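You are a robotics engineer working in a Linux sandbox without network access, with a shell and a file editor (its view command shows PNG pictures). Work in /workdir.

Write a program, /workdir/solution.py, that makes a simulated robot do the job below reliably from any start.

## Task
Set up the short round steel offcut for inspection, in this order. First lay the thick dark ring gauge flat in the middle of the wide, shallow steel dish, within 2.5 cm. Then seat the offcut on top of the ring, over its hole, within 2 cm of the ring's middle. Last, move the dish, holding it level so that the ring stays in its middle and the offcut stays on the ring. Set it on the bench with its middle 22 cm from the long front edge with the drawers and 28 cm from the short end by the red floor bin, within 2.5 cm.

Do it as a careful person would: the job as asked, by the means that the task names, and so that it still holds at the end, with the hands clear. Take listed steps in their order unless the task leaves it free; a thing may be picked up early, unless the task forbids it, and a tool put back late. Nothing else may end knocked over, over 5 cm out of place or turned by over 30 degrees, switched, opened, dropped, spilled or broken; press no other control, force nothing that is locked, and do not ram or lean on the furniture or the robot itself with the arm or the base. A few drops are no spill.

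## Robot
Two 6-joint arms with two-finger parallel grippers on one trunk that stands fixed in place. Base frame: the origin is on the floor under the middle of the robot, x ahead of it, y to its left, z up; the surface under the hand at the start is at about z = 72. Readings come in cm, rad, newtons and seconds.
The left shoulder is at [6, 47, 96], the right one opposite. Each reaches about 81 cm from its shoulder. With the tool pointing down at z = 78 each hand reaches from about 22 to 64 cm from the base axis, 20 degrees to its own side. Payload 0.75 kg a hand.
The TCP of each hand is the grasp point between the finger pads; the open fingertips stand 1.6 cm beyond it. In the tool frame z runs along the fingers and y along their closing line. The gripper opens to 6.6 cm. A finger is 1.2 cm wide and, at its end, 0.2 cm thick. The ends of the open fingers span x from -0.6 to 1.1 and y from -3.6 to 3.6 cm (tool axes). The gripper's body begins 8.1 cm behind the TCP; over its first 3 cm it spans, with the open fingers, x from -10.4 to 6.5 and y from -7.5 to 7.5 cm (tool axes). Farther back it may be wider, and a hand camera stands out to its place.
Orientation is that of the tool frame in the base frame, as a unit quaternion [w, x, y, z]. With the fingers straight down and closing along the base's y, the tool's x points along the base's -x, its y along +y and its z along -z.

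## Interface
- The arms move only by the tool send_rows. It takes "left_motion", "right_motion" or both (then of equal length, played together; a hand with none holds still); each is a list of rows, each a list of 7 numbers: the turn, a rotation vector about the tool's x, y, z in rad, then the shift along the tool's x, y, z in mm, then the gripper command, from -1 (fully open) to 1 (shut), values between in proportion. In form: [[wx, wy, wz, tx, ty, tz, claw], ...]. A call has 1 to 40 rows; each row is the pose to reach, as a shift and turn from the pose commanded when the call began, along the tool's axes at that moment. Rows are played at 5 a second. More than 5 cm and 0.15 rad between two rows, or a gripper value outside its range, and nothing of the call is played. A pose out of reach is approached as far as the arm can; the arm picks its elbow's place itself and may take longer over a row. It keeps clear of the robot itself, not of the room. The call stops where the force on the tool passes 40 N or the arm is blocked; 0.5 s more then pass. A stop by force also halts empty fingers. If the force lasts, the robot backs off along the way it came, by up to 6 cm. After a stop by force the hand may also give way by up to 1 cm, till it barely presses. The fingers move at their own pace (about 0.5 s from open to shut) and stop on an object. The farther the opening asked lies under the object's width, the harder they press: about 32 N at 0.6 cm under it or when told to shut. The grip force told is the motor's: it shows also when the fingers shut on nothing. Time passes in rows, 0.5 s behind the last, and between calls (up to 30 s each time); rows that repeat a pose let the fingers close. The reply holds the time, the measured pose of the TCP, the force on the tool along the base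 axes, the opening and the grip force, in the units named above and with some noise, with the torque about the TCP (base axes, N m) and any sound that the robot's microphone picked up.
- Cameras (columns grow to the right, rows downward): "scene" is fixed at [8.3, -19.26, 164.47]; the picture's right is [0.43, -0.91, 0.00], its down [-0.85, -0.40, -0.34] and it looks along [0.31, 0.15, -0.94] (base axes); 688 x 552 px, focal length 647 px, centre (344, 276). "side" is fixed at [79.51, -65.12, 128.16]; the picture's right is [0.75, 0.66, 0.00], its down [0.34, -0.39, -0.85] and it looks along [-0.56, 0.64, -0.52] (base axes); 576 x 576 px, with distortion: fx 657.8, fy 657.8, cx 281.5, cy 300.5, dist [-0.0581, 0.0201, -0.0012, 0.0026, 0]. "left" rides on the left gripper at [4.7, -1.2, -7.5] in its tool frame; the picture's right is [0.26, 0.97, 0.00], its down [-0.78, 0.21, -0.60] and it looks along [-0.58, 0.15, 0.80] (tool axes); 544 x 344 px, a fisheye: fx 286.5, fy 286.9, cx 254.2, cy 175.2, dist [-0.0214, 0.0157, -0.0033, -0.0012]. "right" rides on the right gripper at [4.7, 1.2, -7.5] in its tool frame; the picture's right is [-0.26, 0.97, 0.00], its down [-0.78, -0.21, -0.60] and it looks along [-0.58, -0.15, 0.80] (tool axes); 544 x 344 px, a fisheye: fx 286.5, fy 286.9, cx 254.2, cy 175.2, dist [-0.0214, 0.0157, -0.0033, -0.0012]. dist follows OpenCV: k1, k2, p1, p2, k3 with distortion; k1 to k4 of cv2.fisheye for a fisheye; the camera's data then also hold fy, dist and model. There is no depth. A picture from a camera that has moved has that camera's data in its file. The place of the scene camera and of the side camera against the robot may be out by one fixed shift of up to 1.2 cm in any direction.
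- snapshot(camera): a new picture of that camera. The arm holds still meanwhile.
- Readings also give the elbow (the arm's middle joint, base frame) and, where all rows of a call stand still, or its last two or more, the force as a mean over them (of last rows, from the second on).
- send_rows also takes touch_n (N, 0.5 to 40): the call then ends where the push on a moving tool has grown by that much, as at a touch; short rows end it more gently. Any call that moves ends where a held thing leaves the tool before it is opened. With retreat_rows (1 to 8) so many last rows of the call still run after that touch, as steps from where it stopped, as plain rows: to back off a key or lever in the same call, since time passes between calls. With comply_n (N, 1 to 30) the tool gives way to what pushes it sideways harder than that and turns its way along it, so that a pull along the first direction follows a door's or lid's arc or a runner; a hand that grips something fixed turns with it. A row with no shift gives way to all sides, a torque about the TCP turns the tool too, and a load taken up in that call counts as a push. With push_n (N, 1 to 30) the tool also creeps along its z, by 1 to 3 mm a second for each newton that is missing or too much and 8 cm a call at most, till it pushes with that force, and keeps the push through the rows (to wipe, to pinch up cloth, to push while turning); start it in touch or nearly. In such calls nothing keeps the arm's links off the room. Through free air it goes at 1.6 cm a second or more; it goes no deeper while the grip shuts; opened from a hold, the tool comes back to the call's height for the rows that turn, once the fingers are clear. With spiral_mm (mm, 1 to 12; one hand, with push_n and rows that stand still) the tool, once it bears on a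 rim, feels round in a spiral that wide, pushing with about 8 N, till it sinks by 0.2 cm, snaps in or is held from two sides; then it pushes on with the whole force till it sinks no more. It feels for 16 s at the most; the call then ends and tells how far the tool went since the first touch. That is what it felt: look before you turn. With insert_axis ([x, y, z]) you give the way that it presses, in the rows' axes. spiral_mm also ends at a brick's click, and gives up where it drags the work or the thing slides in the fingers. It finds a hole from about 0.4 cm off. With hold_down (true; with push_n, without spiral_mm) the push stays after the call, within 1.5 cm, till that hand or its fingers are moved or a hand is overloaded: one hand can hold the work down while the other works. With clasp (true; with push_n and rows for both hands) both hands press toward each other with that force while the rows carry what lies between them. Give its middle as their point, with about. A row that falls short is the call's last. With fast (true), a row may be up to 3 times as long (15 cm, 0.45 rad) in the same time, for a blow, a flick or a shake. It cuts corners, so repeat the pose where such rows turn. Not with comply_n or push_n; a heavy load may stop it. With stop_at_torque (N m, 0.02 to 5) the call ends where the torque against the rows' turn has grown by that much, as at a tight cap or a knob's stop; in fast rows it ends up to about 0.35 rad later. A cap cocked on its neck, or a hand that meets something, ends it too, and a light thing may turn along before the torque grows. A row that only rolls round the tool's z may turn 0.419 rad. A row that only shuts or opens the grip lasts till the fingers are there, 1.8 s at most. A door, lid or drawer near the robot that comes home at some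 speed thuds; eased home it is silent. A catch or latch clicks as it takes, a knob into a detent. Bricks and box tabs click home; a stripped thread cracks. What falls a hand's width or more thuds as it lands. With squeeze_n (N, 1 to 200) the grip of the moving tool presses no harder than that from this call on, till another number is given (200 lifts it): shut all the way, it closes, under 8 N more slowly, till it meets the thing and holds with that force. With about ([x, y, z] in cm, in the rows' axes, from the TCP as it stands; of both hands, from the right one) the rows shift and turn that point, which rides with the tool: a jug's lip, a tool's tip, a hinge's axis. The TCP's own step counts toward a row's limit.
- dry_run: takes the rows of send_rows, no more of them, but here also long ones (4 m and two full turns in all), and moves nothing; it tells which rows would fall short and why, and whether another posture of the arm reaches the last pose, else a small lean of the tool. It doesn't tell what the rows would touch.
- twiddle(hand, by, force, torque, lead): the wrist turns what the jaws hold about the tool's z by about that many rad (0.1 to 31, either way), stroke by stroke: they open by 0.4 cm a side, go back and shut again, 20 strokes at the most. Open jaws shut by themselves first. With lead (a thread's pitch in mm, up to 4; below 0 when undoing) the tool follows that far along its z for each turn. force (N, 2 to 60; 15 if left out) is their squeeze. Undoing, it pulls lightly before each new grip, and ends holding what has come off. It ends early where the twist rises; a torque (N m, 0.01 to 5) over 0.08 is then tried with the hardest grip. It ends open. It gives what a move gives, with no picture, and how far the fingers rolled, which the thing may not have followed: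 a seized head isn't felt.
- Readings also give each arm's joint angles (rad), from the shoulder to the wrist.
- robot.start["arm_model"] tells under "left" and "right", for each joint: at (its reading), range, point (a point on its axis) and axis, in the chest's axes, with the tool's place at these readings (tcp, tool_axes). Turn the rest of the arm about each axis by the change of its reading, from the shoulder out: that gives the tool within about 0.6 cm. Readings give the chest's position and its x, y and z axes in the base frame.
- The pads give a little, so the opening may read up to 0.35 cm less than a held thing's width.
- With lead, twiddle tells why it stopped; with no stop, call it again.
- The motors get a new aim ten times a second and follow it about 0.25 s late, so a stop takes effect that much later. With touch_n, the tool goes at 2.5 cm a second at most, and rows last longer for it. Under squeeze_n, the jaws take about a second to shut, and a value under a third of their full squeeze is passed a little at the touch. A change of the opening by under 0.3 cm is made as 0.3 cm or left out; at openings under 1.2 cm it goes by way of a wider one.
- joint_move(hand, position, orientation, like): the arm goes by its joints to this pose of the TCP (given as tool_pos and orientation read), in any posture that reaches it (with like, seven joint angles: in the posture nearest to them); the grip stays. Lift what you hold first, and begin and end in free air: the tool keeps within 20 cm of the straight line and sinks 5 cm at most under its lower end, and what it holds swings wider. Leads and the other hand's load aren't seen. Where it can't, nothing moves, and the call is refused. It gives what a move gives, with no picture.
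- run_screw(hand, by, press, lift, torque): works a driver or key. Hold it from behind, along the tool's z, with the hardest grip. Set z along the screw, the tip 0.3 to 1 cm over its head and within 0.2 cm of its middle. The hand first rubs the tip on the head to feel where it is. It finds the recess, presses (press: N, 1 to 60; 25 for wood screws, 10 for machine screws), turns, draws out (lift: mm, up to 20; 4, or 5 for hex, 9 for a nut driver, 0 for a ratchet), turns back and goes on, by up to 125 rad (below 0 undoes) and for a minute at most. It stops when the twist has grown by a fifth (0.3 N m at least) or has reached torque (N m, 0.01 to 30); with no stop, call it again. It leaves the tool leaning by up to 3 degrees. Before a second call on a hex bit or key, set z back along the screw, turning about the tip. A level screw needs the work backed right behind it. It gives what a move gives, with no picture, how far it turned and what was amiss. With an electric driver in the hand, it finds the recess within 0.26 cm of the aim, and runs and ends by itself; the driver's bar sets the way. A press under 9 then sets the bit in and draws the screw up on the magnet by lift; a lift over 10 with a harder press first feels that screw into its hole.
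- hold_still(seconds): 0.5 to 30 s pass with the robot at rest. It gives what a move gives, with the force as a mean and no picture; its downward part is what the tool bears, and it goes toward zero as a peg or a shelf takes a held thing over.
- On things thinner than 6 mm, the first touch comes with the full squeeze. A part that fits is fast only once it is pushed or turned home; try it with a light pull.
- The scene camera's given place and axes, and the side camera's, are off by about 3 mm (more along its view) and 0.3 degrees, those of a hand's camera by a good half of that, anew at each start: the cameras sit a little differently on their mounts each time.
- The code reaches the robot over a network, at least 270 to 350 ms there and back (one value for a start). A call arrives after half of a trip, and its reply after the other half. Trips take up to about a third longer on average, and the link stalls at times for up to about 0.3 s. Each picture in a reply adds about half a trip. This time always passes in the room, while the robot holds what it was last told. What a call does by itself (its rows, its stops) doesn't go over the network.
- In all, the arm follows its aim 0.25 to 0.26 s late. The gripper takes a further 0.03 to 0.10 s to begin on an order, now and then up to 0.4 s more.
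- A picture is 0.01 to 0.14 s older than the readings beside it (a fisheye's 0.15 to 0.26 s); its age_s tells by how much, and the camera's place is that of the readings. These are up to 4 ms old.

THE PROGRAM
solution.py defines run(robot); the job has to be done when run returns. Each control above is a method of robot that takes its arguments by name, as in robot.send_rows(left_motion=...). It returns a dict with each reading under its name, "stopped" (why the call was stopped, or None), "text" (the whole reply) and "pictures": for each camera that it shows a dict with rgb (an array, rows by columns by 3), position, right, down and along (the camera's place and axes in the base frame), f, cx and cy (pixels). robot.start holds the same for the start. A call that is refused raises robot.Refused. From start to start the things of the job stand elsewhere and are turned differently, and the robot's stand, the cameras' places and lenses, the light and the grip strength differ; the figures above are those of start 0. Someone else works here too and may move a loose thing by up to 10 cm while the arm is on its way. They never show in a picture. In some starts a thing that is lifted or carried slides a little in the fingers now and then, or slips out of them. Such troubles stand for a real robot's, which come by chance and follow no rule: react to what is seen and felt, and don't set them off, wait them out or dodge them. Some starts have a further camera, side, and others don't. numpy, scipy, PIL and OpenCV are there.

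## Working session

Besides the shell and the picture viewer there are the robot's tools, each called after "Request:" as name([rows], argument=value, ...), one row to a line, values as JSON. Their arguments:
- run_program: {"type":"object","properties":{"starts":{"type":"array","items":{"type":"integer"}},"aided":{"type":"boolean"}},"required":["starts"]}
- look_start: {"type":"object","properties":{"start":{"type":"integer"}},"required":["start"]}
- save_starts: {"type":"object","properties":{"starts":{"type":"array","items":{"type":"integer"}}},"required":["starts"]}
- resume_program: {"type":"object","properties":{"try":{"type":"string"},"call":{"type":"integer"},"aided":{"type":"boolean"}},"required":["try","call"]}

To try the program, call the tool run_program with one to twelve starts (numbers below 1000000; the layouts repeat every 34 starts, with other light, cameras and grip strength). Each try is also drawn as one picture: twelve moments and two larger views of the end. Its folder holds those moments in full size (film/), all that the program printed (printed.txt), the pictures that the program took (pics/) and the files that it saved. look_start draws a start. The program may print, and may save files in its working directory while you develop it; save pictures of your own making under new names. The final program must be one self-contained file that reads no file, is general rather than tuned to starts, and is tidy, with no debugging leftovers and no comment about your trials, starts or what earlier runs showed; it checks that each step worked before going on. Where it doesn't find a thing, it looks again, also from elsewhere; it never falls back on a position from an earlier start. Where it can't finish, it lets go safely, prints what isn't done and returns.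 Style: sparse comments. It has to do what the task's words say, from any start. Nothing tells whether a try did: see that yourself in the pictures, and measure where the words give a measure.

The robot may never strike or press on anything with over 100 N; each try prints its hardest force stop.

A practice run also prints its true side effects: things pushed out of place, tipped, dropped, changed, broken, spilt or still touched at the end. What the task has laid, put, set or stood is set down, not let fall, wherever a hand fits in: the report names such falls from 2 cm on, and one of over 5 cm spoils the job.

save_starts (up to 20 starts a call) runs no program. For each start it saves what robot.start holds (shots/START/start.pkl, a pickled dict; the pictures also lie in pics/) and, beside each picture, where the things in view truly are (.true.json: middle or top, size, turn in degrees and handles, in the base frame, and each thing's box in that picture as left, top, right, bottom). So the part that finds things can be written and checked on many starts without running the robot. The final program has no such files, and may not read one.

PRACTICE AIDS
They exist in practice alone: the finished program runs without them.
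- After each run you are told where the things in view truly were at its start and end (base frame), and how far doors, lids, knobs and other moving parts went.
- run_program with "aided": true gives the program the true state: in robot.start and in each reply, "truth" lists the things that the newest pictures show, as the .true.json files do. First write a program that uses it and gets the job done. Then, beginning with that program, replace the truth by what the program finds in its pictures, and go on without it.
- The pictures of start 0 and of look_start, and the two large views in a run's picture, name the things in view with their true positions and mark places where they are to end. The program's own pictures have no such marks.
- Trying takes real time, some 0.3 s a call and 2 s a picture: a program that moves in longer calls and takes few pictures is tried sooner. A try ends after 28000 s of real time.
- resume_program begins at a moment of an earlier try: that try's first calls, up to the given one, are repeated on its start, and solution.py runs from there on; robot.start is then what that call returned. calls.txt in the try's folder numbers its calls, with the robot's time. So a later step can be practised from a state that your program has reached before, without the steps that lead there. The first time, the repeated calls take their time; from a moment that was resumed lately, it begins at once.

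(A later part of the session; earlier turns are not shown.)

Request:
run_program(starts=[224,225,226,227,228,229,230,231,232,233,234])

```text
start 224: the program ran to its end; ended at 237 s after 114 calls; force stops 0; side effects: none; picture: runs/040_start224/film.png
truly, at the start (base frame, cm): thread ring gauge middle [30.2, -22.7, 73.2], turned 37.0 degrees; steel parts dish middle [43.5, -44.4, 74.1], turned -77.0 degrees; steel offcut middle [26.3, -37.7, 72.7], turned 158.0 degrees; steel bench top top [54.0, -60.0, 72.0], turned -180.0 degrees; left bench drawer middle [37.5, -10.0, 60.3], slid to 0.0 (shut 0.0, open 38.0); bolt middle [54.0, -20.1, 72.9], turned 180.0 degrees; outfeed switch middle [66.6, -34.0, 79.7], turned to 0.0 degrees (shut 0.0, open 60.0); green start button middle [66.6, -41.0, 79.1], slid to -0.0 (shut 0.0, open 0.4); infeed switch middle [66.6, -27.0, 79.7], turned to 0.0 degrees (shut 0.0, open 60.0); black stop button middle [66.6, -47.5, 79.1], slid to -0.0 (shut 0.0, open 0.4)
truly, at the end (base frame, cm): thread ring gauge middle [41.9, 12.1, 74.6], turned -6.0 degrees; steel parts dish middle [41.4, 12.1, 74.1], turned -75.0 degrees; steel offcut middle [41.7, 11.4, 76.5], turned 159.0 degrees; steel bench top top [54.0, -60.0, 72.0], turned -180.0 degrees; red emergency stop middle [68.0, -61.3, 80.9], slid to 0.0 (shut 0.0, open 0.6); blue reset button middle [66.6, -54.0, 79.1], slid to -0.0 (shut 0.0, open 0.4); black stop button middle [66.6, -47.5, 79.1], slid to -0.0 (shut 0.0, open 0.4); green start button middle [66.6, -41.0, 79.1], slid to -0.0 (shut 0.0, open 0.4); outfeed switch middle [66.6, -34.0, 79.7], turned to 0.0 degrees (shut 0.0, open 60.0)
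truly, parts that move: left bench drawer slides from 0 (shut) to 380 (open) mm: 0 at the start, 0 to 0 on the way, 0 at the end; outfeed switch turns from 0 (shut) to 60 (open) degrees: 0 at the start, 0 to 0 on the way, 0 at the end; green start button slides from 0 (shut) to 4 (open) mm: -0 at the start, -0 to -0 on the way, -0 at the end; infeed switch turns from 0 (shut) to 60 (open) degrees: 0 at the start, 0 to 0 on the way, 0 at the end; black stop button slides from 0 (shut) to 4 (open) mm: -0 at the start, -0 to -0 on the way, -0 at the end; red emergency stop slides from 0 (shut) to 6 (open) mm: 0 at the start, 0 to 0 on the way, 0 at the end; blue reset button slides from 0 (shut) to 4 (open) mm: -0 at the start, -0 to -0 on the way, -0 at the end; yellow zero button slides from 0 (shut) to 4 (open) mm: -0 at the start, -0 to -0 on the way, -0 at the end
Done.

start 225: the program ran to its end; ended at 242 s after 114 calls; force stops 0; side effects: none; picture: runs/040_start225/film.png
truly, at the start (base frame, cm): thread ring gauge middle [49.3, -16.8, 73.2], turned -131.0 degrees; steel parts dish middle [35.6, -34.6, 74.1], turned -13.0 degrees; steel offcut middle [30.0, -8.5, 72.7], turned 153.0 degrees; steel bench top top [54.0, -60.0, 72.0], turned 180.0 degrees; bolt middle [50.3, -2.0, 72.9], turned 180.0 degrees; outfeed switch middle [66.6, -34.0, 79.7], turned to 0.0 degrees (shut 0.0, open 60.0); green start button middle [66.6, -41.0, 79.1], slid to -0.0 (shut 0.0, open 0.4); black stop button middle [66.6, -47.5, 79.1], slid to -0.0 (shut 0.0, open 0.4); infeed switch middle [66.6, -27.0, 79.7], turned to 0.0 degrees (shut 0.0, open 60.0); blue reset button middle [66.6, -54.0, 79.1], slid to -0.0 (shut 0.0, open 0.4); red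 emergency stop middle [68.0, -61.3, 80.9], slid to 0.0 (shut 0.0, open 0.6); work lamp switch middle [76.5, -34.0, 79.7], turned to 60.0 degrees (shut 0.0, open 60.0); left bench drawer middle [37.5, -10.0, 60.3], slid to 0.0 (shut 0.0, open 38.0); white jog dies button middle [76.5, -41.0, 79.1], slid to -0.0 (shut 0.0, open 0.4); grey jog pusher button middle [76.5, -47.5, 79.1], slid to -0.0 (shut 0.0, open 0.4); coolant pump switch middle [76.5, -27.0, 79.7], turned to 60.0 degrees (shut 0.0, open 60.0)
truly, at the end (base frame, cm): thread ring gauge middle [42.0, 11.9, 74.6], turned -148.0 degrees; steel parts dish middle [41.5, 11.9, 74.1], turned -30.0 degrees; steel offcut middle [41.8, 11.3, 76.5], turned 91.0 degrees; steel bench top top [54.0, -60.0, 72.0], turned 180.0 degrees; blue reset button middle [66.6, -54.0, 79.1], slid to -0.0 (shut 0.0, open 0.4); black stop button middle [66.6, -47.5, 79.1], slid to -0.0 (shut 0.0, open 0.4); green start button middle [66.6, -41.0, 79.1], slid to -0.0 (shut 0.0, open 0.4); outfeed switch middle [66.6, -34.0, 79.7], turned to 0.0 degrees (shut 0.0, open 60.0); yellow zero button middle [76.5, -54.0, 79.1], slid to -0.0 (shut 0.0, open 0.4)
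truly, parts that move: outfeed switch turns from 0 (shut) to 60 (open) degrees: 0 at the start, 0 to 0 on the way, 0 at the end; green start button slides from 0 (shut) to 4 (open) mm: -0 at the start, -0 to -0 on the way, -0 at the end; black stop button slides from 0 (shut) to 4 (open) mm: -0 at the start, -0 to -0 on the way, -0 at the end; infeed switch turns from 0 (shut) to 60 (open) degrees: 0 at the start, 0 to 0 on the way, 0 at the end; blue reset button slides from 0 (shut) to 4 (open) mm: -0 at the start, -0 to -0 on the way, -0 at the end; red emergency stop slides from 0 (shut) to 6 (open) mm: 0 at the start, 0 to 0 on the way, 0 at the end; work lamp switch turns from 0 (shut) to 60 (open) degrees: 60 at the start, 60 to 60 on the way, 60 at the end; left bench drawer slides from 0 (shut) to 380 (open) mm: 0 at the start, 0 to 0 on the way, 0 at the end
Done.

start 226: the program ran to its end; ended at 285 s after 134 calls; force stops 0; side effects: none; picture: runs/040_start226/film.png
truly, at the start (base frame, cm): thread ring gauge middle [55.1, -18.8, 73.2], turned 109.0 degrees; steel parts dish middle [44.6, -33.8, 74.1], turned -104.0 degrees; steel offcut middle [45.8, -18.8, 72.7], turned 133.0 degrees; steel bench top top [59.0, -60.0, 72.0], turned -180.0 degrees; outfeed switch middle [71.6, -34.0, 79.7], turned to 0.0 degrees (shut 0.0, open 60.0); infeed switch middle [71.6, -27.0, 79.7], turned to 0.0 degrees (shut 0.0, open 60.0); bolt middle [59.0, -8.2, 72.9], turned 180.0 degrees; left bench drawer middle [42.5, -10.0, 60.3], slid to 0.0 (shut 0.0, open 38.0); green start button middle [71.6, -41.0, 79.1], slid to -0.0 (shut 0.0, open 0.4)
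truly, at the end (base frame, cm): thread ring gauge middle [46.9, 12.1, 74.6], turned 100.0 degrees; steel parts dish middle [46.6, 11.8, 74.1], turned -96.0 degrees; steel offcut middle [47.4, 11.9, 76.5], turned 126.0 degrees; steel bench top top [59.0, -60.0, 72.0], turned -180.0 degrees; blue reset button middle [71.6, -54.0, 79.1], slid to -0.0 (shut 0.0, open 0.4); red emergency stop middle [73.0, -61.3, 80.9], slid to 0.0 (shut 0.0, open 0.6); black stop button middle [71.6, -47.5, 79.1], slid to -0.0 (shut 0.0, open 0.4); green start button middle [71.6, -41.0, 79.1], slid to -0.0 (shut 0.0, open 0.4)
truly, parts that move: outfeed switch turns from 0 (shut) to 60 (open) degrees: 0 at the start, 0 to 0 on the way, 0 at the end; infeed switch turns from 0 (shut) to 60 (open) degrees: 0 at the start, 0 to 0 on the way, 0 at the end; left bench drawer slides from 0 (shut) to 380 (open) mm: 0 at the start, 0 to 0 on the way, 0 at the end; green start button slides from 0 (shut) to 4 (open) mm: -0 at the start, -0 to -0 on the way, -0 at the end; red emergency stop slides from 0 (shut) to 6 (open) mm: 0 at the start, 0 to 0 on the way, 0 at the end; blue reset button slides from 0 (shut) to 4 (open) mm: -0 at the start, -0 to -0 on the way, -0 at the end; black stop button slides from 0 (shut) to 4 (open) mm: -0 at the start, -0 to -0 on the way, -0 at the end; coolant pump switch turns from 0 (shut) to 60 (open) degrees: 60 at the start, 60 to 60 on the way, 60 at the end
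Done.

start 227: the program ran to its end; ended at 285 s after 139 calls; force stops 0; side effects: none; picture: runs/040_start227/film.png
truly, at the start (base frame, cm): thread ring gauge middle [42.4, -8.2, 73.2], turned -142.0 degrees; steel parts dish middle [50.3, -39.0, 74.1], turned 40.0 degrees; steel offcut middle [38.8, -16.7, 72.7], turned 144.0 degrees; steel bench top top [54.0, -55.0, 72.0], turned -180.0 degrees; bolt middle [54.0, -7.3, 72.9], turned 180.0 degrees; green start button middle [66.6, -36.0, 79.1], slid to -0.0 (shut 0.0, open 0.4); outfeed switch middle [66.6, -29.0, 79.7], turned to 0.0 degrees (shut 0.0, open 60.0); black stop button middle [66.6, -42.5, 79.1], slid to -0.0 (shut 0.0, open 0.4); blue reset button middle [66.6, -49.0, 79.1], slid to -0.0 (shut 0.0, open 0.4); infeed switch middle [66.6, -22.0, 79.7], turned to 0.0 degrees (shut 0.0, open 60.0); red emergency stop middle [68.0, -56.3, 80.9], slid to 0.0 (shut 0.0, open 0.6); bronze drive nut middle [70.0, 3.0, 74.0], turned -160.0 degrees; bronze drive nut middle [71.0, 12.0, 74.0], turned -140.0 degrees; bronze drive nut middle [71.0, -5.0, 74.0], turned 180.0 degrees
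truly, at the end (base frame, cm): thread ring gauge middle [40.8, 17.0, 74.6], turned -174.0 degrees; steel parts dish middle [40.6, 17.1, 74.1], turned 36.0 degrees; steel offcut middle [40.8, 16.3, 76.5], turned 111.0 degrees; steel bench top top [54.0, -55.0, 72.0], turned -180.0 degrees; red emergency stop middle [68.0, -56.3, 80.9], slid to 0.0 (shut 0.0, open 0.6); blue reset button middle [66.6, -49.0, 79.1], slid to -0.0 (shut 0.0, open 0.4); black stop button middle [66.6, -42.5, 79.1], slid to -0.0 (shut 0.0, open 0.4); green start button middle [66.6, -36.0, 79.1], slid to -0.0 (shut 0.0, open 0.4)
truly, parts that move: green start button slides from 0 (shut) to 4 (open) mm: -0 at the start, -0 to -0 on the way, -0 at the end; outfeed switch turns from 0 (shut) to 60 (open) degrees: 0 at the start, 0 to 0 on the way, 0 at the end; black stop button slides from 0 (shut) to 4 (open) mm: -0 at the start, -0 to -0 on the way, -0 at the end; blue reset button slides from 0 (shut) to 4 (open) mm: -0 at the start, -0 to -0 on the way, -0 at the end; infeed switch turns from 0 (shut) to 60 (open) degrees: 0 at the start, 0 to 0 on the way, 0 at the end; red emergency stop slides from 0 (shut) to 6 (open) mm: 0 at the start, 0 to 0 on the way, 0 at the end; yellow zero button slides from 0 (shut) to 4 (open) mm: -0 at the start, -0 to -0 on the way, -0 at the end; coolant pump switch turns from 0 (shut) to 60 (open) degrees: 60 at the start, 60 to 60 on the way, 60 at the end
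Done.

start 228: the program ran to its end; ended at 291 s after 142 calls; force stops 0; side effects: none; picture: runs/040_start228/film.png
truly, at the start (base frame, cm): thread ring gauge middle [47.8, -11.0, 73.2], turned 24.0 degrees; steel parts dish middle [50.0, -39.4, 74.1], turned 168.0 degrees; steel offcut middle [28.9, -14.6, 72.7], turned 90.0 degrees; steel bench top top [54.0, -60.0, 72.0], turned 180.0 degrees; outfeed switch middle [66.6, -34.0, 79.7], turned to 0.0 degrees (shut 0.0, open 60.0); green start button middle [66.6, -41.0, 79.1], slid to -0.0 (shut 0.0, open 0.4); bolt middle [60.2, -2.0, 72.9], turned 180.0 degrees; black stop button middle [66.6, -47.5, 79.1], slid to -0.0 (shut 0.0, open 0.4); infeed switch middle [66.6, -27.0, 79.7], turned to 0.0 degrees (shut 0.0, open 60.0); blue reset button middle [66.6, -54.0, 79.1], slid to -0.0 (shut 0.0, open 0.4); red emergency stop middle [68.0, -61.3, 80.9], slid to 0.0 (shut 0.0, open 0.6); bronze drive nut middle [70.0, -2.0, 74.0], turned -160.0 degrees; bronze drive nut middle [71.0, 7.0, 74.0], turned -140.0 degrees; work lamp switch middle [76.5, -34.0, 79.7], turned to 60.0 degrees (shut 0.0, open 60.0); white jog dies button middle [76.5, -41.0, 79.1], slid to -0.0 (shut 0.0, open 0.4); bronze drive nut middle [71.0, -10.0, 74.0], turned 180.0 degrees
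truly, at the end (base frame, cm): thread ring gauge middle [42.0, 11.9, 74.6], turned -11.0 degrees; steel parts dish middle [41.3, 12.2, 74.1], turned 170.0 degrees; steel offcut middle [41.5, 11.3, 76.5], turned 61.0 degrees; steel bench top top [54.0, -60.0, 72.0], turned 180.0 degrees; red emergency stop middle [68.0, -61.3, 80.9], slid to 0.0 (shut 0.0, open 0.6); blue reset button middle [66.6, -54.0, 79.1], slid to -0.0 (shut 0.0, open 0.4); black stop button middle [66.6, -47.5, 79.1], slid to -0.0 (shut 0.0, open 0.4); green start button middle [66.6, -41.0, 79.1], slid to -0.0 (shut 0.0, open 0.4); outfeed switch middle [66.6, -34.0, 79.7], turned to 0.0 degrees (shut 0.0, open 60.0)
truly, parts that move: outfeed switch turns from 0 (shut) to 60 (open) degrees: 0 at the start, 0 to 0 on the way, 0 at the end; green start button slides from 0 (shut) to 4 (open) mm: -0 at the start, -0 to -0 on the way, -0 at the end; black stop button slides from 0 (shut) to 4 (open) mm: -0 at the start, -0 to -0 on the way, -0 at the end; infeed switch turns from 0 (shut) to 60 (open) degrees: 0 at the start, 0 to 0 on the way, 0 at the end; blue reset button slides from 0 (shut) to 4 (open) mm: -0 at the start, -0 to -0 on the way, -0 at the end; red emergency stop slides from 0 (shut) to 6 (open) mm: 0 at the start, 0 to 0 on the way, 0 at the end; work lamp switch turns from 0 (shut) to 60 (open) degrees: 60 at the start, 60 to 60 on the way, 60 at the end; white jog dies button slides from 0 (shut) to 4 (open) mm: -0 at the start, -0 to -0 on the way, -0 at the end
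Setback: the dish has shifted in the fingers.
Done.

start 229: the program ran to its end; ended at 295 s after 139 calls; force stops 0; side effects: none; picture: runs/040_start229/film.png
truly, at the start (base frame, cm): thread ring gauge middle [41.8, -13.0, 73.2], turned -109.0 degrees; steel parts dish middle [29.8, -41.9, 74.1], turned 141.0 degrees; steel offcut middle [31.2, -10.5, 72.7], turned 153.0 degrees; steel bench top top [54.0, -55.0, 72.0], turned 180.0 degrees; blue reset button middle [66.6, -49.0, 79.1], slid to -0.0 (shut 0.0, open 0.4); black stop button middle [66.6, -42.5, 79.1], slid to -0.0 (shut 0.0, open 0.4); red emergency stop middle [68.0, -56.3, 80.9], slid to 0.0 (shut 0.0, open 0.6); green start button middle [66.6, -36.0, 79.1], slid to -0.0 (shut 0.0, open 0.4); outfeed switch middle [66.6, -29.0, 79.7], turned to 0.0 degrees (shut 0.0, open 60.0); oil can middle [76.0, 36.0, 81.3], turned -172.0 degrees; infeed switch middle [66.6, -22.0, 79.7], turned to 0.0 degrees (shut 0.0, open 60.0); yellow zero button middle [76.5, -49.0, 79.1], slid to -0.0 (shut 0.0, open 0.4); grey jog pusher button middle [76.5, -42.5, 79.1], slid to -0.0 (shut 0.0, open 0.4)
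truly, at the end (base frame, cm): thread ring gauge middle [40.5, 17.4, 74.6], turned -140.0 degrees; steel parts dish middle [40.4, 17.3, 74.1], turned 140.0 degrees; steel offcut middle [40.7, 16.9, 76.5], turned 112.0 degrees; steel bench top top [54.0, -55.0, 72.0], turned 180.0 degrees; red emergency stop middle [68.0, -56.3, 80.9], slid to 0.0 (shut 0.0, open 0.6); blue reset button middle [66.6, -49.0, 79.1], slid to -0.0 (shut 0.0, open 0.4); black stop button middle [66.6, -42.5, 79.1], slid to -0.0 (shut 0.0, open 0.4); green start button middle [66.6, -36.0, 79.1], slid to -0.0 (shut 0.0, open 0.4)
truly, parts that move: blue reset button slides from 0 (shut) to 4 (open) mm: -0 at the start, -0 to -0 on the way, -0 at the end; black stop button slides from 0 (shut) to 4 (open) mm: -0 at the start, -0 to -0 on the way, -0 at the end; red emergency stop slides from 0 (shut) to 6 (open) mm: 0 at the start, 0 to 0 on the way, 0 at the end; green start button slides from 0 (shut) to 4 (open) mm: -0 at the start, -0 to -0 on the way, -0 at the end; outfeed switch turns from 0 (shut) to 60 (open) degrees: 0 at the start, 0 to 0 on the way, 0 at the end; infeed switch turns from 0 (shut) to 60 (open) degrees: 0 at the start, 0 to 0 on the way, 0 at the end; yellow zero button slides from 0 (shut) to 4 (open) mm: -0 at the start, -0 to -0 on the way, -0 at the end; grey jog pusher button slides from 0 (shut) to 4 (open) mm: -0 at the start, -0 to -0 on the way, -0 at the end
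Done.

start 230: the program ran to its end; ended at 225 s after 106 calls; force stops 0; side effects: none; picture: runs/040_start230/film.png
truly, at the start (base frame, cm): thread ring gauge middle [30.0, -15.1, 73.2], turned -86.0 degrees; steel parts dish middle [36.3, -28.4, 74.1], turned -16.0 degrees; steel offcut middle [28.5, -7.1, 72.7], turned 2.0 degrees; bolt middle [49.0, -8.4, 72.9], turned 180.0 degrees; outfeed switch middle [61.6, -34.0, 79.7], turned to 0.0 degrees (shut 0.0, open 60.0); green start button middle [61.6, -41.0, 79.1], slid to -0.0 (shut 0.0, open 0.4); infeed switch middle [61.6, -27.0, 79.7], turned to 0.0 degrees (shut 0.0, open 60.0); black stop button middle [61.6, -47.5, 79.1], slid to -0.0 (shut 0.0, open 0.4); blue reset button middle [61.6, -54.0, 79.1], slid to -0.0 (shut 0.0, open 0.4); bronze drive nut middle [65.0, -2.0, 74.0], turned -160.0 degrees; bronze drive nut middle [66.0, -10.0, 74.0], turned 180.0 degrees; bronze drive nut middle [66.0, 7.0, 74.0], turned -140.0 degrees; work lamp switch middle [71.5, -34.0, 79.7], turned to 60.0 degrees (shut 0.0, open 60.0); red emergency stop middle [63.0, -61.3, 80.9], slid to 0.0 (shut 0.0, open 0.6); white jog dies button middle [71.5, -41.0, 79.1], slid to -0.0 (shut 0.0, open 0.4); coolant pump switch middle [71.5, -27.0, 79.7], turned to 60.0 degrees (shut 0.0, open 60.0)
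truly, at the end (base frame, cm): thread ring gauge middle [36.7, 11.9, 74.6], turned -99.0 degrees; steel parts dish middle [36.5, 12.0, 74.1], turned -15.0 degrees; steel offcut middle [36.8, 10.8, 76.5], turned -17.0 degrees; steel bench top top [49.0, -60.0, 72.0], turned -180.0 degrees; black stop button middle [61.6, -47.5, 79.1], slid to -0.0 (shut 0.0, open 0.4); green start button middle [61.6, -41.0, 79.1], slid to -0.0 (shut 0.0, open 0.4); outfeed switch middle [61.6, -34.0, 79.7], turned to 0.0 degrees (shut 0.0, open 60.0); infeed switch middle [61.6, -27.0, 79.7], turned to 0.0 degrees (shut 0.0, open 60.0)
truly, parts that move: outfeed switch turns from 0 (shut) to 60 (open) degrees: 0 at the start, 0 to 0 on the way, 0 at the end; green start button slides from 0 (shut) to 4 (open) mm: -0 at the start, -0 to -0 on the way, -0 at the end; infeed switch turns from 0 (shut) to 60 (open) degrees: 0 at the start, 0 to 0 on the way, 0 at the end; black stop button slides from 0 (shut) to 4 (open) mm: -0 at the start, -0 to -0 on the way, -0 at the end; blue reset button slides from 0 (shut) to 4 (open) mm: -0 at the start, -0 to -0 on the way, -0 at the end; work lamp switch turns from 0 (shut) to 60 (open) degrees: 60 at the start, 60 to 60 on the way, 60 at the end; red emergency stop slides from 0 (shut) to 6 (open) mm: 0 at the start, 0 to 0 on the way, 0 at the end; white jog dies button slides from 0 (shut) to 4 (open) mm: -0 at the start, -0 to -0 on the way, -0 at the end
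Done.

start 231: the program ran to its end; ended at 355 s after 163 calls; force stops 0; side effects: none; picture: runs/040_start231/film.png
truly, at the start (base frame, cm): thread ring gauge middle [46.2, 12.0, 73.2], turned 22.0 degrees; steel parts dish middle [42.4, -31.2, 74.1], turned 95.0 degrees; steel offcut middle [23.3, -9.2, 72.7], turned -59.0 degrees; steel bench top top [54.0, -60.0, 72.0], turned -180.0 degrees; bolt middle [54.0, 4.6, 72.9], turned 180.0 degrees; outfeed switch middle [66.6, -34.0, 79.7], turned to 0.0 degrees (shut 0.0, open 60.0); infeed switch middle [66.6, -27.0, 79.7], turned to 0.0 degrees (shut 0.0, open 60.0); green start button middle [66.6, -41.0, 79.1], slid to -0.0 (shut 0.0, open 0.4); black stop button middle [66.6, -47.5, 79.1], slid to -0.0 (shut 0.0, open 0.4); blue reset button middle [66.6, -54.0, 79.1], slid to -0.0 (shut 0.0, open 0.4); work lamp switch middle [76.5, -34.0, 79.7], turned to 60.0 degrees (shut 0.0, open 60.0); left bench drawer middle [37.5, -10.0, 60.3], slid to 0.0 (shut 0.0, open 38.0); coolant pump switch middle [76.5, -27.0, 79.7], turned to 60.0 degrees (shut 0.0, open 60.0); white jog dies button middle [76.5, -41.0, 79.1], slid to -0.0 (shut 0.0, open 0.4); red emergency stop middle [68.0, -61.3, 80.9], slid to 0.0 (shut 0.0, open 0.6); bronze drive nut middle [70.0, -2.0, 74.0], turned -160.0 degrees
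truly, at the end (base frame, cm): thread ring gauge middle [41.1, 11.9, 74.6], turned -20.0 degrees; steel parts dish middle [40.9, 11.8, 74.1], turned 99.0 degrees; steel offcut middle [40.8, 11.2, 76.5], turned -56.0 degrees; steel bench top top [54.0, -60.0, 72.0], turned -180.0 degrees; red emergency stop middle [68.0, -61.3, 80.9], slid to 0.0 (shut 0.0, open 0.6); blue reset button middle [66.6, -54.0, 79.1], slid to -0.0 (shut 0.0, open 0.4); black stop button middle [66.6, -47.5, 79.1], slid to -0.0 (shut 0.0, open 0.4); green start button middle [66.6, -41.0, 79.1], slid to -0.0 (shut 0.0, open 0.4); outfeed switch middle [66.6, -34.0, 79.7], turned to 0.0 degrees (shut 0.0, open 60.0); yellow zero button middle [76.5, -54.0, 79.1], slid to -0.0 (shut 0.0, open 0.4)
truly, parts that move: outfeed switch turns from 0 (shut) to 60 (open) degrees: 0 at the start, 0 to 0 on the way, 0 at the end; infeed switch turns from 0 (shut) to 60 (open) degrees: 0 at the start, 0 to 0 on the way, 0 at the end; green start button slides from 0 (shut) to 4 (open) mm: -0 at the start, -0 to -0 on the way, -0 at the end; black stop button slides from 0 (shut) to 4 (open) mm: -0 at the start, -0 to -0 on the way, -0 at the end; blue reset button slides from 0 (shut) to 4 (open) mm: -0 at the start, -0 to -0 on the way, -0 at the end; work lamp switch turns from 0 (shut) to 60 (open) degrees: 60 at the start, 60 to 60 on the way, 60 at the end; left bench drawer slides from 0 (shut) to 380 (open) mm: 0 at the start, 0 to 0 on the way, 0 at the end; coolant pump switch turns from 0 (shut) to 60 (open) degrees: 60 at the start, 60 to 60 on the way, 60 at the end
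Setback: the ring is not where it was.
Done.

start 232: the program ran to its end; ended at 227 s after 105 calls; force stops 0; side effects: none; picture: runs/040_start232/film.png
truly, at the start (base frame, cm): thread ring gauge middle [38.5, -14.3, 73.2], turned 3.0 degrees; steel parts dish middle [40.9, -52.7, 74.1], turned 93.0 degrees; steel offcut middle [27.9, -23.9, 72.7], turned -47.0 degrees; steel bench top top [49.0, -65.0, 72.0], turned -180.0 degrees; bolt middle [49.0, -18.8, 72.9], turned 180.0 degrees; infeed switch middle [61.6, -32.0, 79.7], turned to 0.0 degrees (shut 0.0, open 60.0); outfeed switch middle [61.6, -39.0, 79.7], turned to 0.0 degrees (shut 0.0, open 60.0); green start button middle [61.6, -46.0, 79.1], slid to -0.0 (shut 0.0, open 0.4); bronze drive nut middle [65.0, -7.0, 74.0], turned -160.0 degrees; black stop button middle [61.6, -52.5, 79.1], slid to -0.0 (shut 0.0, open 0.4); bronze drive nut middle [66.0, 2.0, 74.0], turned -140.0 degrees; bronze drive nut middle [66.0, -15.0, 74.0], turned 180.0 degrees
truly, at the end (base frame, cm): thread ring gauge middle [36.5, 7.0, 74.6], turned -40.0 degrees; steel parts dish middle [36.6, 7.0, 74.1], turned 95.0 degrees; steel offcut middle [36.4, 6.2, 76.5], turned -104.0 degrees; steel bench top top [49.0, -65.0, 72.0], turned -180.0 degrees; blue reset button middle [61.6, -59.0, 79.1], slid to -0.0 (shut 0.0, open 0.4); red emergency stop middle [63.0, -66.3, 80.9], slid to 0.0 (shut 0.0, open 0.6); black stop button middle [61.6, -52.5, 79.1], slid to -0.0 (shut 0.0, open 0.4); green start button middle [61.6, -46.0, 79.1], slid to -0.0 (shut 0.0, open 0.4); outfeed switch middle [61.6, -39.0, 79.7], turned to 0.0 degrees (shut 0.0, open 60.0); grey jog pusher button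 middle [71.5, -52.5, 79.1], slid to -0.0 (shut 0.0, open 0.4); white jog dies button middle [71.5, -46.0, 79.1], slid to -0.0 (shut 0.0, open 0.4); infeed switch middle [61.6, -32.0, 79.7], turned to 0.0 degrees (shut 0.0, open 60.0); work lamp switch middle [71.5, -39.0, 79.7], turned to 60.0 degrees (shut 0.0, open 60.0)
truly, parts that move: infeed switch turns from 0 (shut) to 60 (open) degrees: 0 at the start, 0 to 0 on the way, 0 at the end; outfeed switch turns from 0 (shut) to 60 (open) degrees: 0 at the start, 0 to 0 on the way, 0 at the end; green start button slides from 0 (shut) to 4 (open) mm: -0 at the start, -0 to -0 on the way, -0 at the end; black stop button slides from 0 (shut) to 4 (open) mm: -0 at the start, -0 to -0 on the way, -0 at the end; blue reset button slides from 0 (shut) to 4 (open) mm: -0 at the start, -0 to -0 on the way, -0 at the end; yellow zero button slides from 0 (shut) to 4 (open) mm: -0 at the start, -0 to -0 on the way, -0 at the end; grey jog pusher button slides from 0 (shut) to 4 (open) mm: -0 at the start, -0 to -0 on the way, -0 at the end; white jog dies button slides from 0 (shut) to 4 (open) mm: -0 at the start, -0 to -0 on the way, -0 at the end
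Done.

start 233: the program ran to its end; ended at 239 s after 110 calls; force stops 0; side effects: none; picture: runs/040_start233/film.png
truly, at the start (base frame, cm): thread ring gauge middle [49.3, -7.9, 73.2], turned 127.0 degrees; steel parts dish middle [45.2, -32.6, 74.1], turned -10.0 degrees; steel offcut middle [30.4, -2.1, 72.7], turned -38.0 degrees; bolt middle [54.0, 1.7, 72.9], turned 180.0 degrees; infeed switch middle [66.6, -32.0, 79.7], turned to 0.0 degrees (shut 0.0, open 60.0); outfeed switch middle [66.6, -39.0, 79.7], turned to 0.0 degrees (shut 0.0, open 60.0); bronze drive nut middle [71.0, 2.0, 74.0], turned -140.0 degrees; green start button middle [66.6, -46.0, 79.1], slid to -0.0 (shut 0.0, open 0.4); bronze drive nut middle [70.0, -7.0, 74.0], turned -160.0 degrees; black stop button middle [66.6, -52.5, 79.1], slid to -0.0 (shut 0.0, open 0.4); left bench drawer middle [37.5, -15.0, 60.3], slid to 0.0 (shut 0.0, open 38.0); oil can middle [76.0, 26.0, 81.3], turned -172.0 degrees; bronze drive nut middle [71.0, -15.0, 74.0], turned 180.0 degrees; coolant pump switch middle [76.5, -32.0, 79.7], turned to 60.0 degrees (shut 0.0, open 60.0); open tin of grease middle [80.0, 11.5, 73.5], turned 180.0 degrees; work lamp switch middle [76.5, -39.0, 79.7], turned to 60.0 degrees (shut 0.0, open 60.0)
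truly, at the end (base frame, cm): thread ring gauge middle [41.0, 7.8, 74.6], turned 91.0 degrees; steel parts dish middle [40.5, 7.0, 74.1], turned -5.0 degrees; steel offcut middle [40.7, 6.7, 76.5], turned -82.0 degrees; steel bench top top [54.0, -65.0, 72.0], turned -180.0 degrees; outfeed switch middle [66.6, -39.0, 79.7], turned to 0.0 degrees (shut 0.0, open 60.0)
truly, parts that move: infeed switch turns from 0 (shut) to 60 (open) degrees: 0 at the start, 0 to 0 on the way, 0 at the end; outfeed switch turns from 0 (shut) to 60 (open) degrees: 0 at the start, 0 to 0 on the way, 0 at the end; green start button slides from 0 (shut) to 4 (open) mm: -0 at the start, -0 to -0 on the way, -0 at the end; black stop button slides from 0 (shut) to 4 (open) mm: -0 at the start, -0 to -0 on the way, -0 at the end; left bench drawer slides from 0 (shut) to 380 (open) mm: 0 at the start, 0 to 0 on the way, 0 at the end; coolant pump switch turns from 0 (shut) to 60 (open) degrees: 60 at the start, 60 to 60 on the way, 60 at the end; work lamp switch turns from 0 (shut) to 60 (open) degrees: 60 at the start, 60 to 60 on the way, 60 at the end; yellow zero button slides from 0 (shut) to 4 (open) mm: -0 at the start, -0 to -0 on the way, -0 at the end
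Done.

start 234: the program ran to its end; ended at 213 s after 102 calls; force stops 0; side effects: none; picture: runs/040_start234/film.png
truly, at the start (base frame, cm): thread ring gauge middle [41.2, -8.6, 73.2], turned 84.0 degrees; steel parts dish middle [31.0, -39.1, 74.1], turned 102.0 degrees; steel offcut middle [31.2, -19.2, 72.7], turned 166.0 degrees; steel bench top top [49.0, -60.0, 72.0], turned -180.0 degrees; black stop button middle [61.6, -47.5, 79.1], slid to -0.0 (shut 0.0, open 0.4); green start button middle [61.6, -41.0, 79.1], slid to -0.0 (shut 0.0, open 0.4); blue reset button middle [61.6, -54.0, 79.1], slid to -0.0 (shut 0.0, open 0.4); outfeed switch middle [61.6, -34.0, 79.7], turned to 0.0 degrees (shut 0.0, open 60.0); red emergency stop middle [63.0, -61.3, 80.9], slid to 0.0 (shut 0.0, open 0.6); infeed switch middle [61.6, -27.0, 79.7], turned to 0.0 degrees (shut 0.0, open 60.0); oil can middle [71.0, 31.0, 81.3], turned -172.0 degrees; grey jog pusher button middle [71.5, -47.5, 79.1], slid to -0.0 (shut 0.0, open 0.4); white jog dies button middle [71.5, -41.0, 79.1], slid to -0.0 (shut 0.0, open 0.4); yellow zero button middle [71.5, -54.0, 79.1], slid to -0.0 (shut 0.0, open 0.4); work lamp switch middle [71.5, -34.0, 79.7], turned to 60.0 degrees (shut 0.0, open 60.0); coolant pump switch middle [71.5, -27.0, 79.7], turned to 60.0 degrees (shut 0.0, open 60.0)
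truly, at the end (base frame, cm): thread ring gauge middle [36.8, 11.3, 74.6], turned 55.0 degrees; steel parts dish middle [36.4, 11.5, 74.1], turned 88.0 degrees; steel offcut middle [36.6, 10.6, 76.5], turned 122.0 degrees; steel bench top top [49.0, -60.0, 72.0], turned -180.0 degrees; red emergency stop middle [63.0, -61.3, 80.9], slid to 0.0 (shut 0.0, open 0.6); blue reset button middle [61.6, -54.0, 79.1], slid to -0.0 (shut 0.0, open 0.4); black stop button middle [61.6, -47.5, 79.1], slid to -0.0 (shut 0.0, open 0.4); green start button middle [61.6, -41.0, 79.1], slid to -0.0 (shut 0.0, open 0.4); yellow zero button middle [71.5, -54.0, 79.1], slid to -0.0 (shut 0.0, open 0.4); outfeed switch middle [61.6, -34.0, 79.7], turned to 0.0 degrees (shut 0.0, open 60.0); grey jog pusher button middle [71.5, -47.5, 79.1], slid to -0.0 (shut 0.0, open 0.4); gauge jaw middle [73.0, -76.0, 76.1], slid to 0.0 (shut 0.0, open 10.0); white jog dies button middle [71.5, -41.0, 79.1], slid to -0.0 (shut 0.0, open 0.4)
truly, parts that move: black stop button slides from 0 (shut) to 4 (open) mm: -0 at the start, -0 to -0 on the way, -0 at the end; green start button slides from 0 (shut) to 4 (open) mm: -0 at the start, -0 to -0 on the way, -0 at the end; blue reset button slides from 0 (shut) to 4 (open) mm: -0 at the start, -0 to -0 on the way, -0 at the end; outfeed switch turns from 0 (shut) to 60 (open) degrees: 0 at the start, 0 to 0 on the way, 0 at the end; red emergency stop slides from 0 (shut) to 6 (open) mm: 0 at the start, 0 to 0 on the way, 0 at the end; infeed switch turns from 0 (shut) to 60 (open) degrees: 0 at the start, 0 to 0 on the way, 0 at the end; grey jog pusher button slides from 0 (shut) to 4 (open) mm: -0 at the start, -0 to -0 on the way, -0 at the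 end; white jog dies button slides from 0 (shut) to 4 (open) mm: -0 at the start, -0 to -0 on the way, -0 at the end
Done.
```

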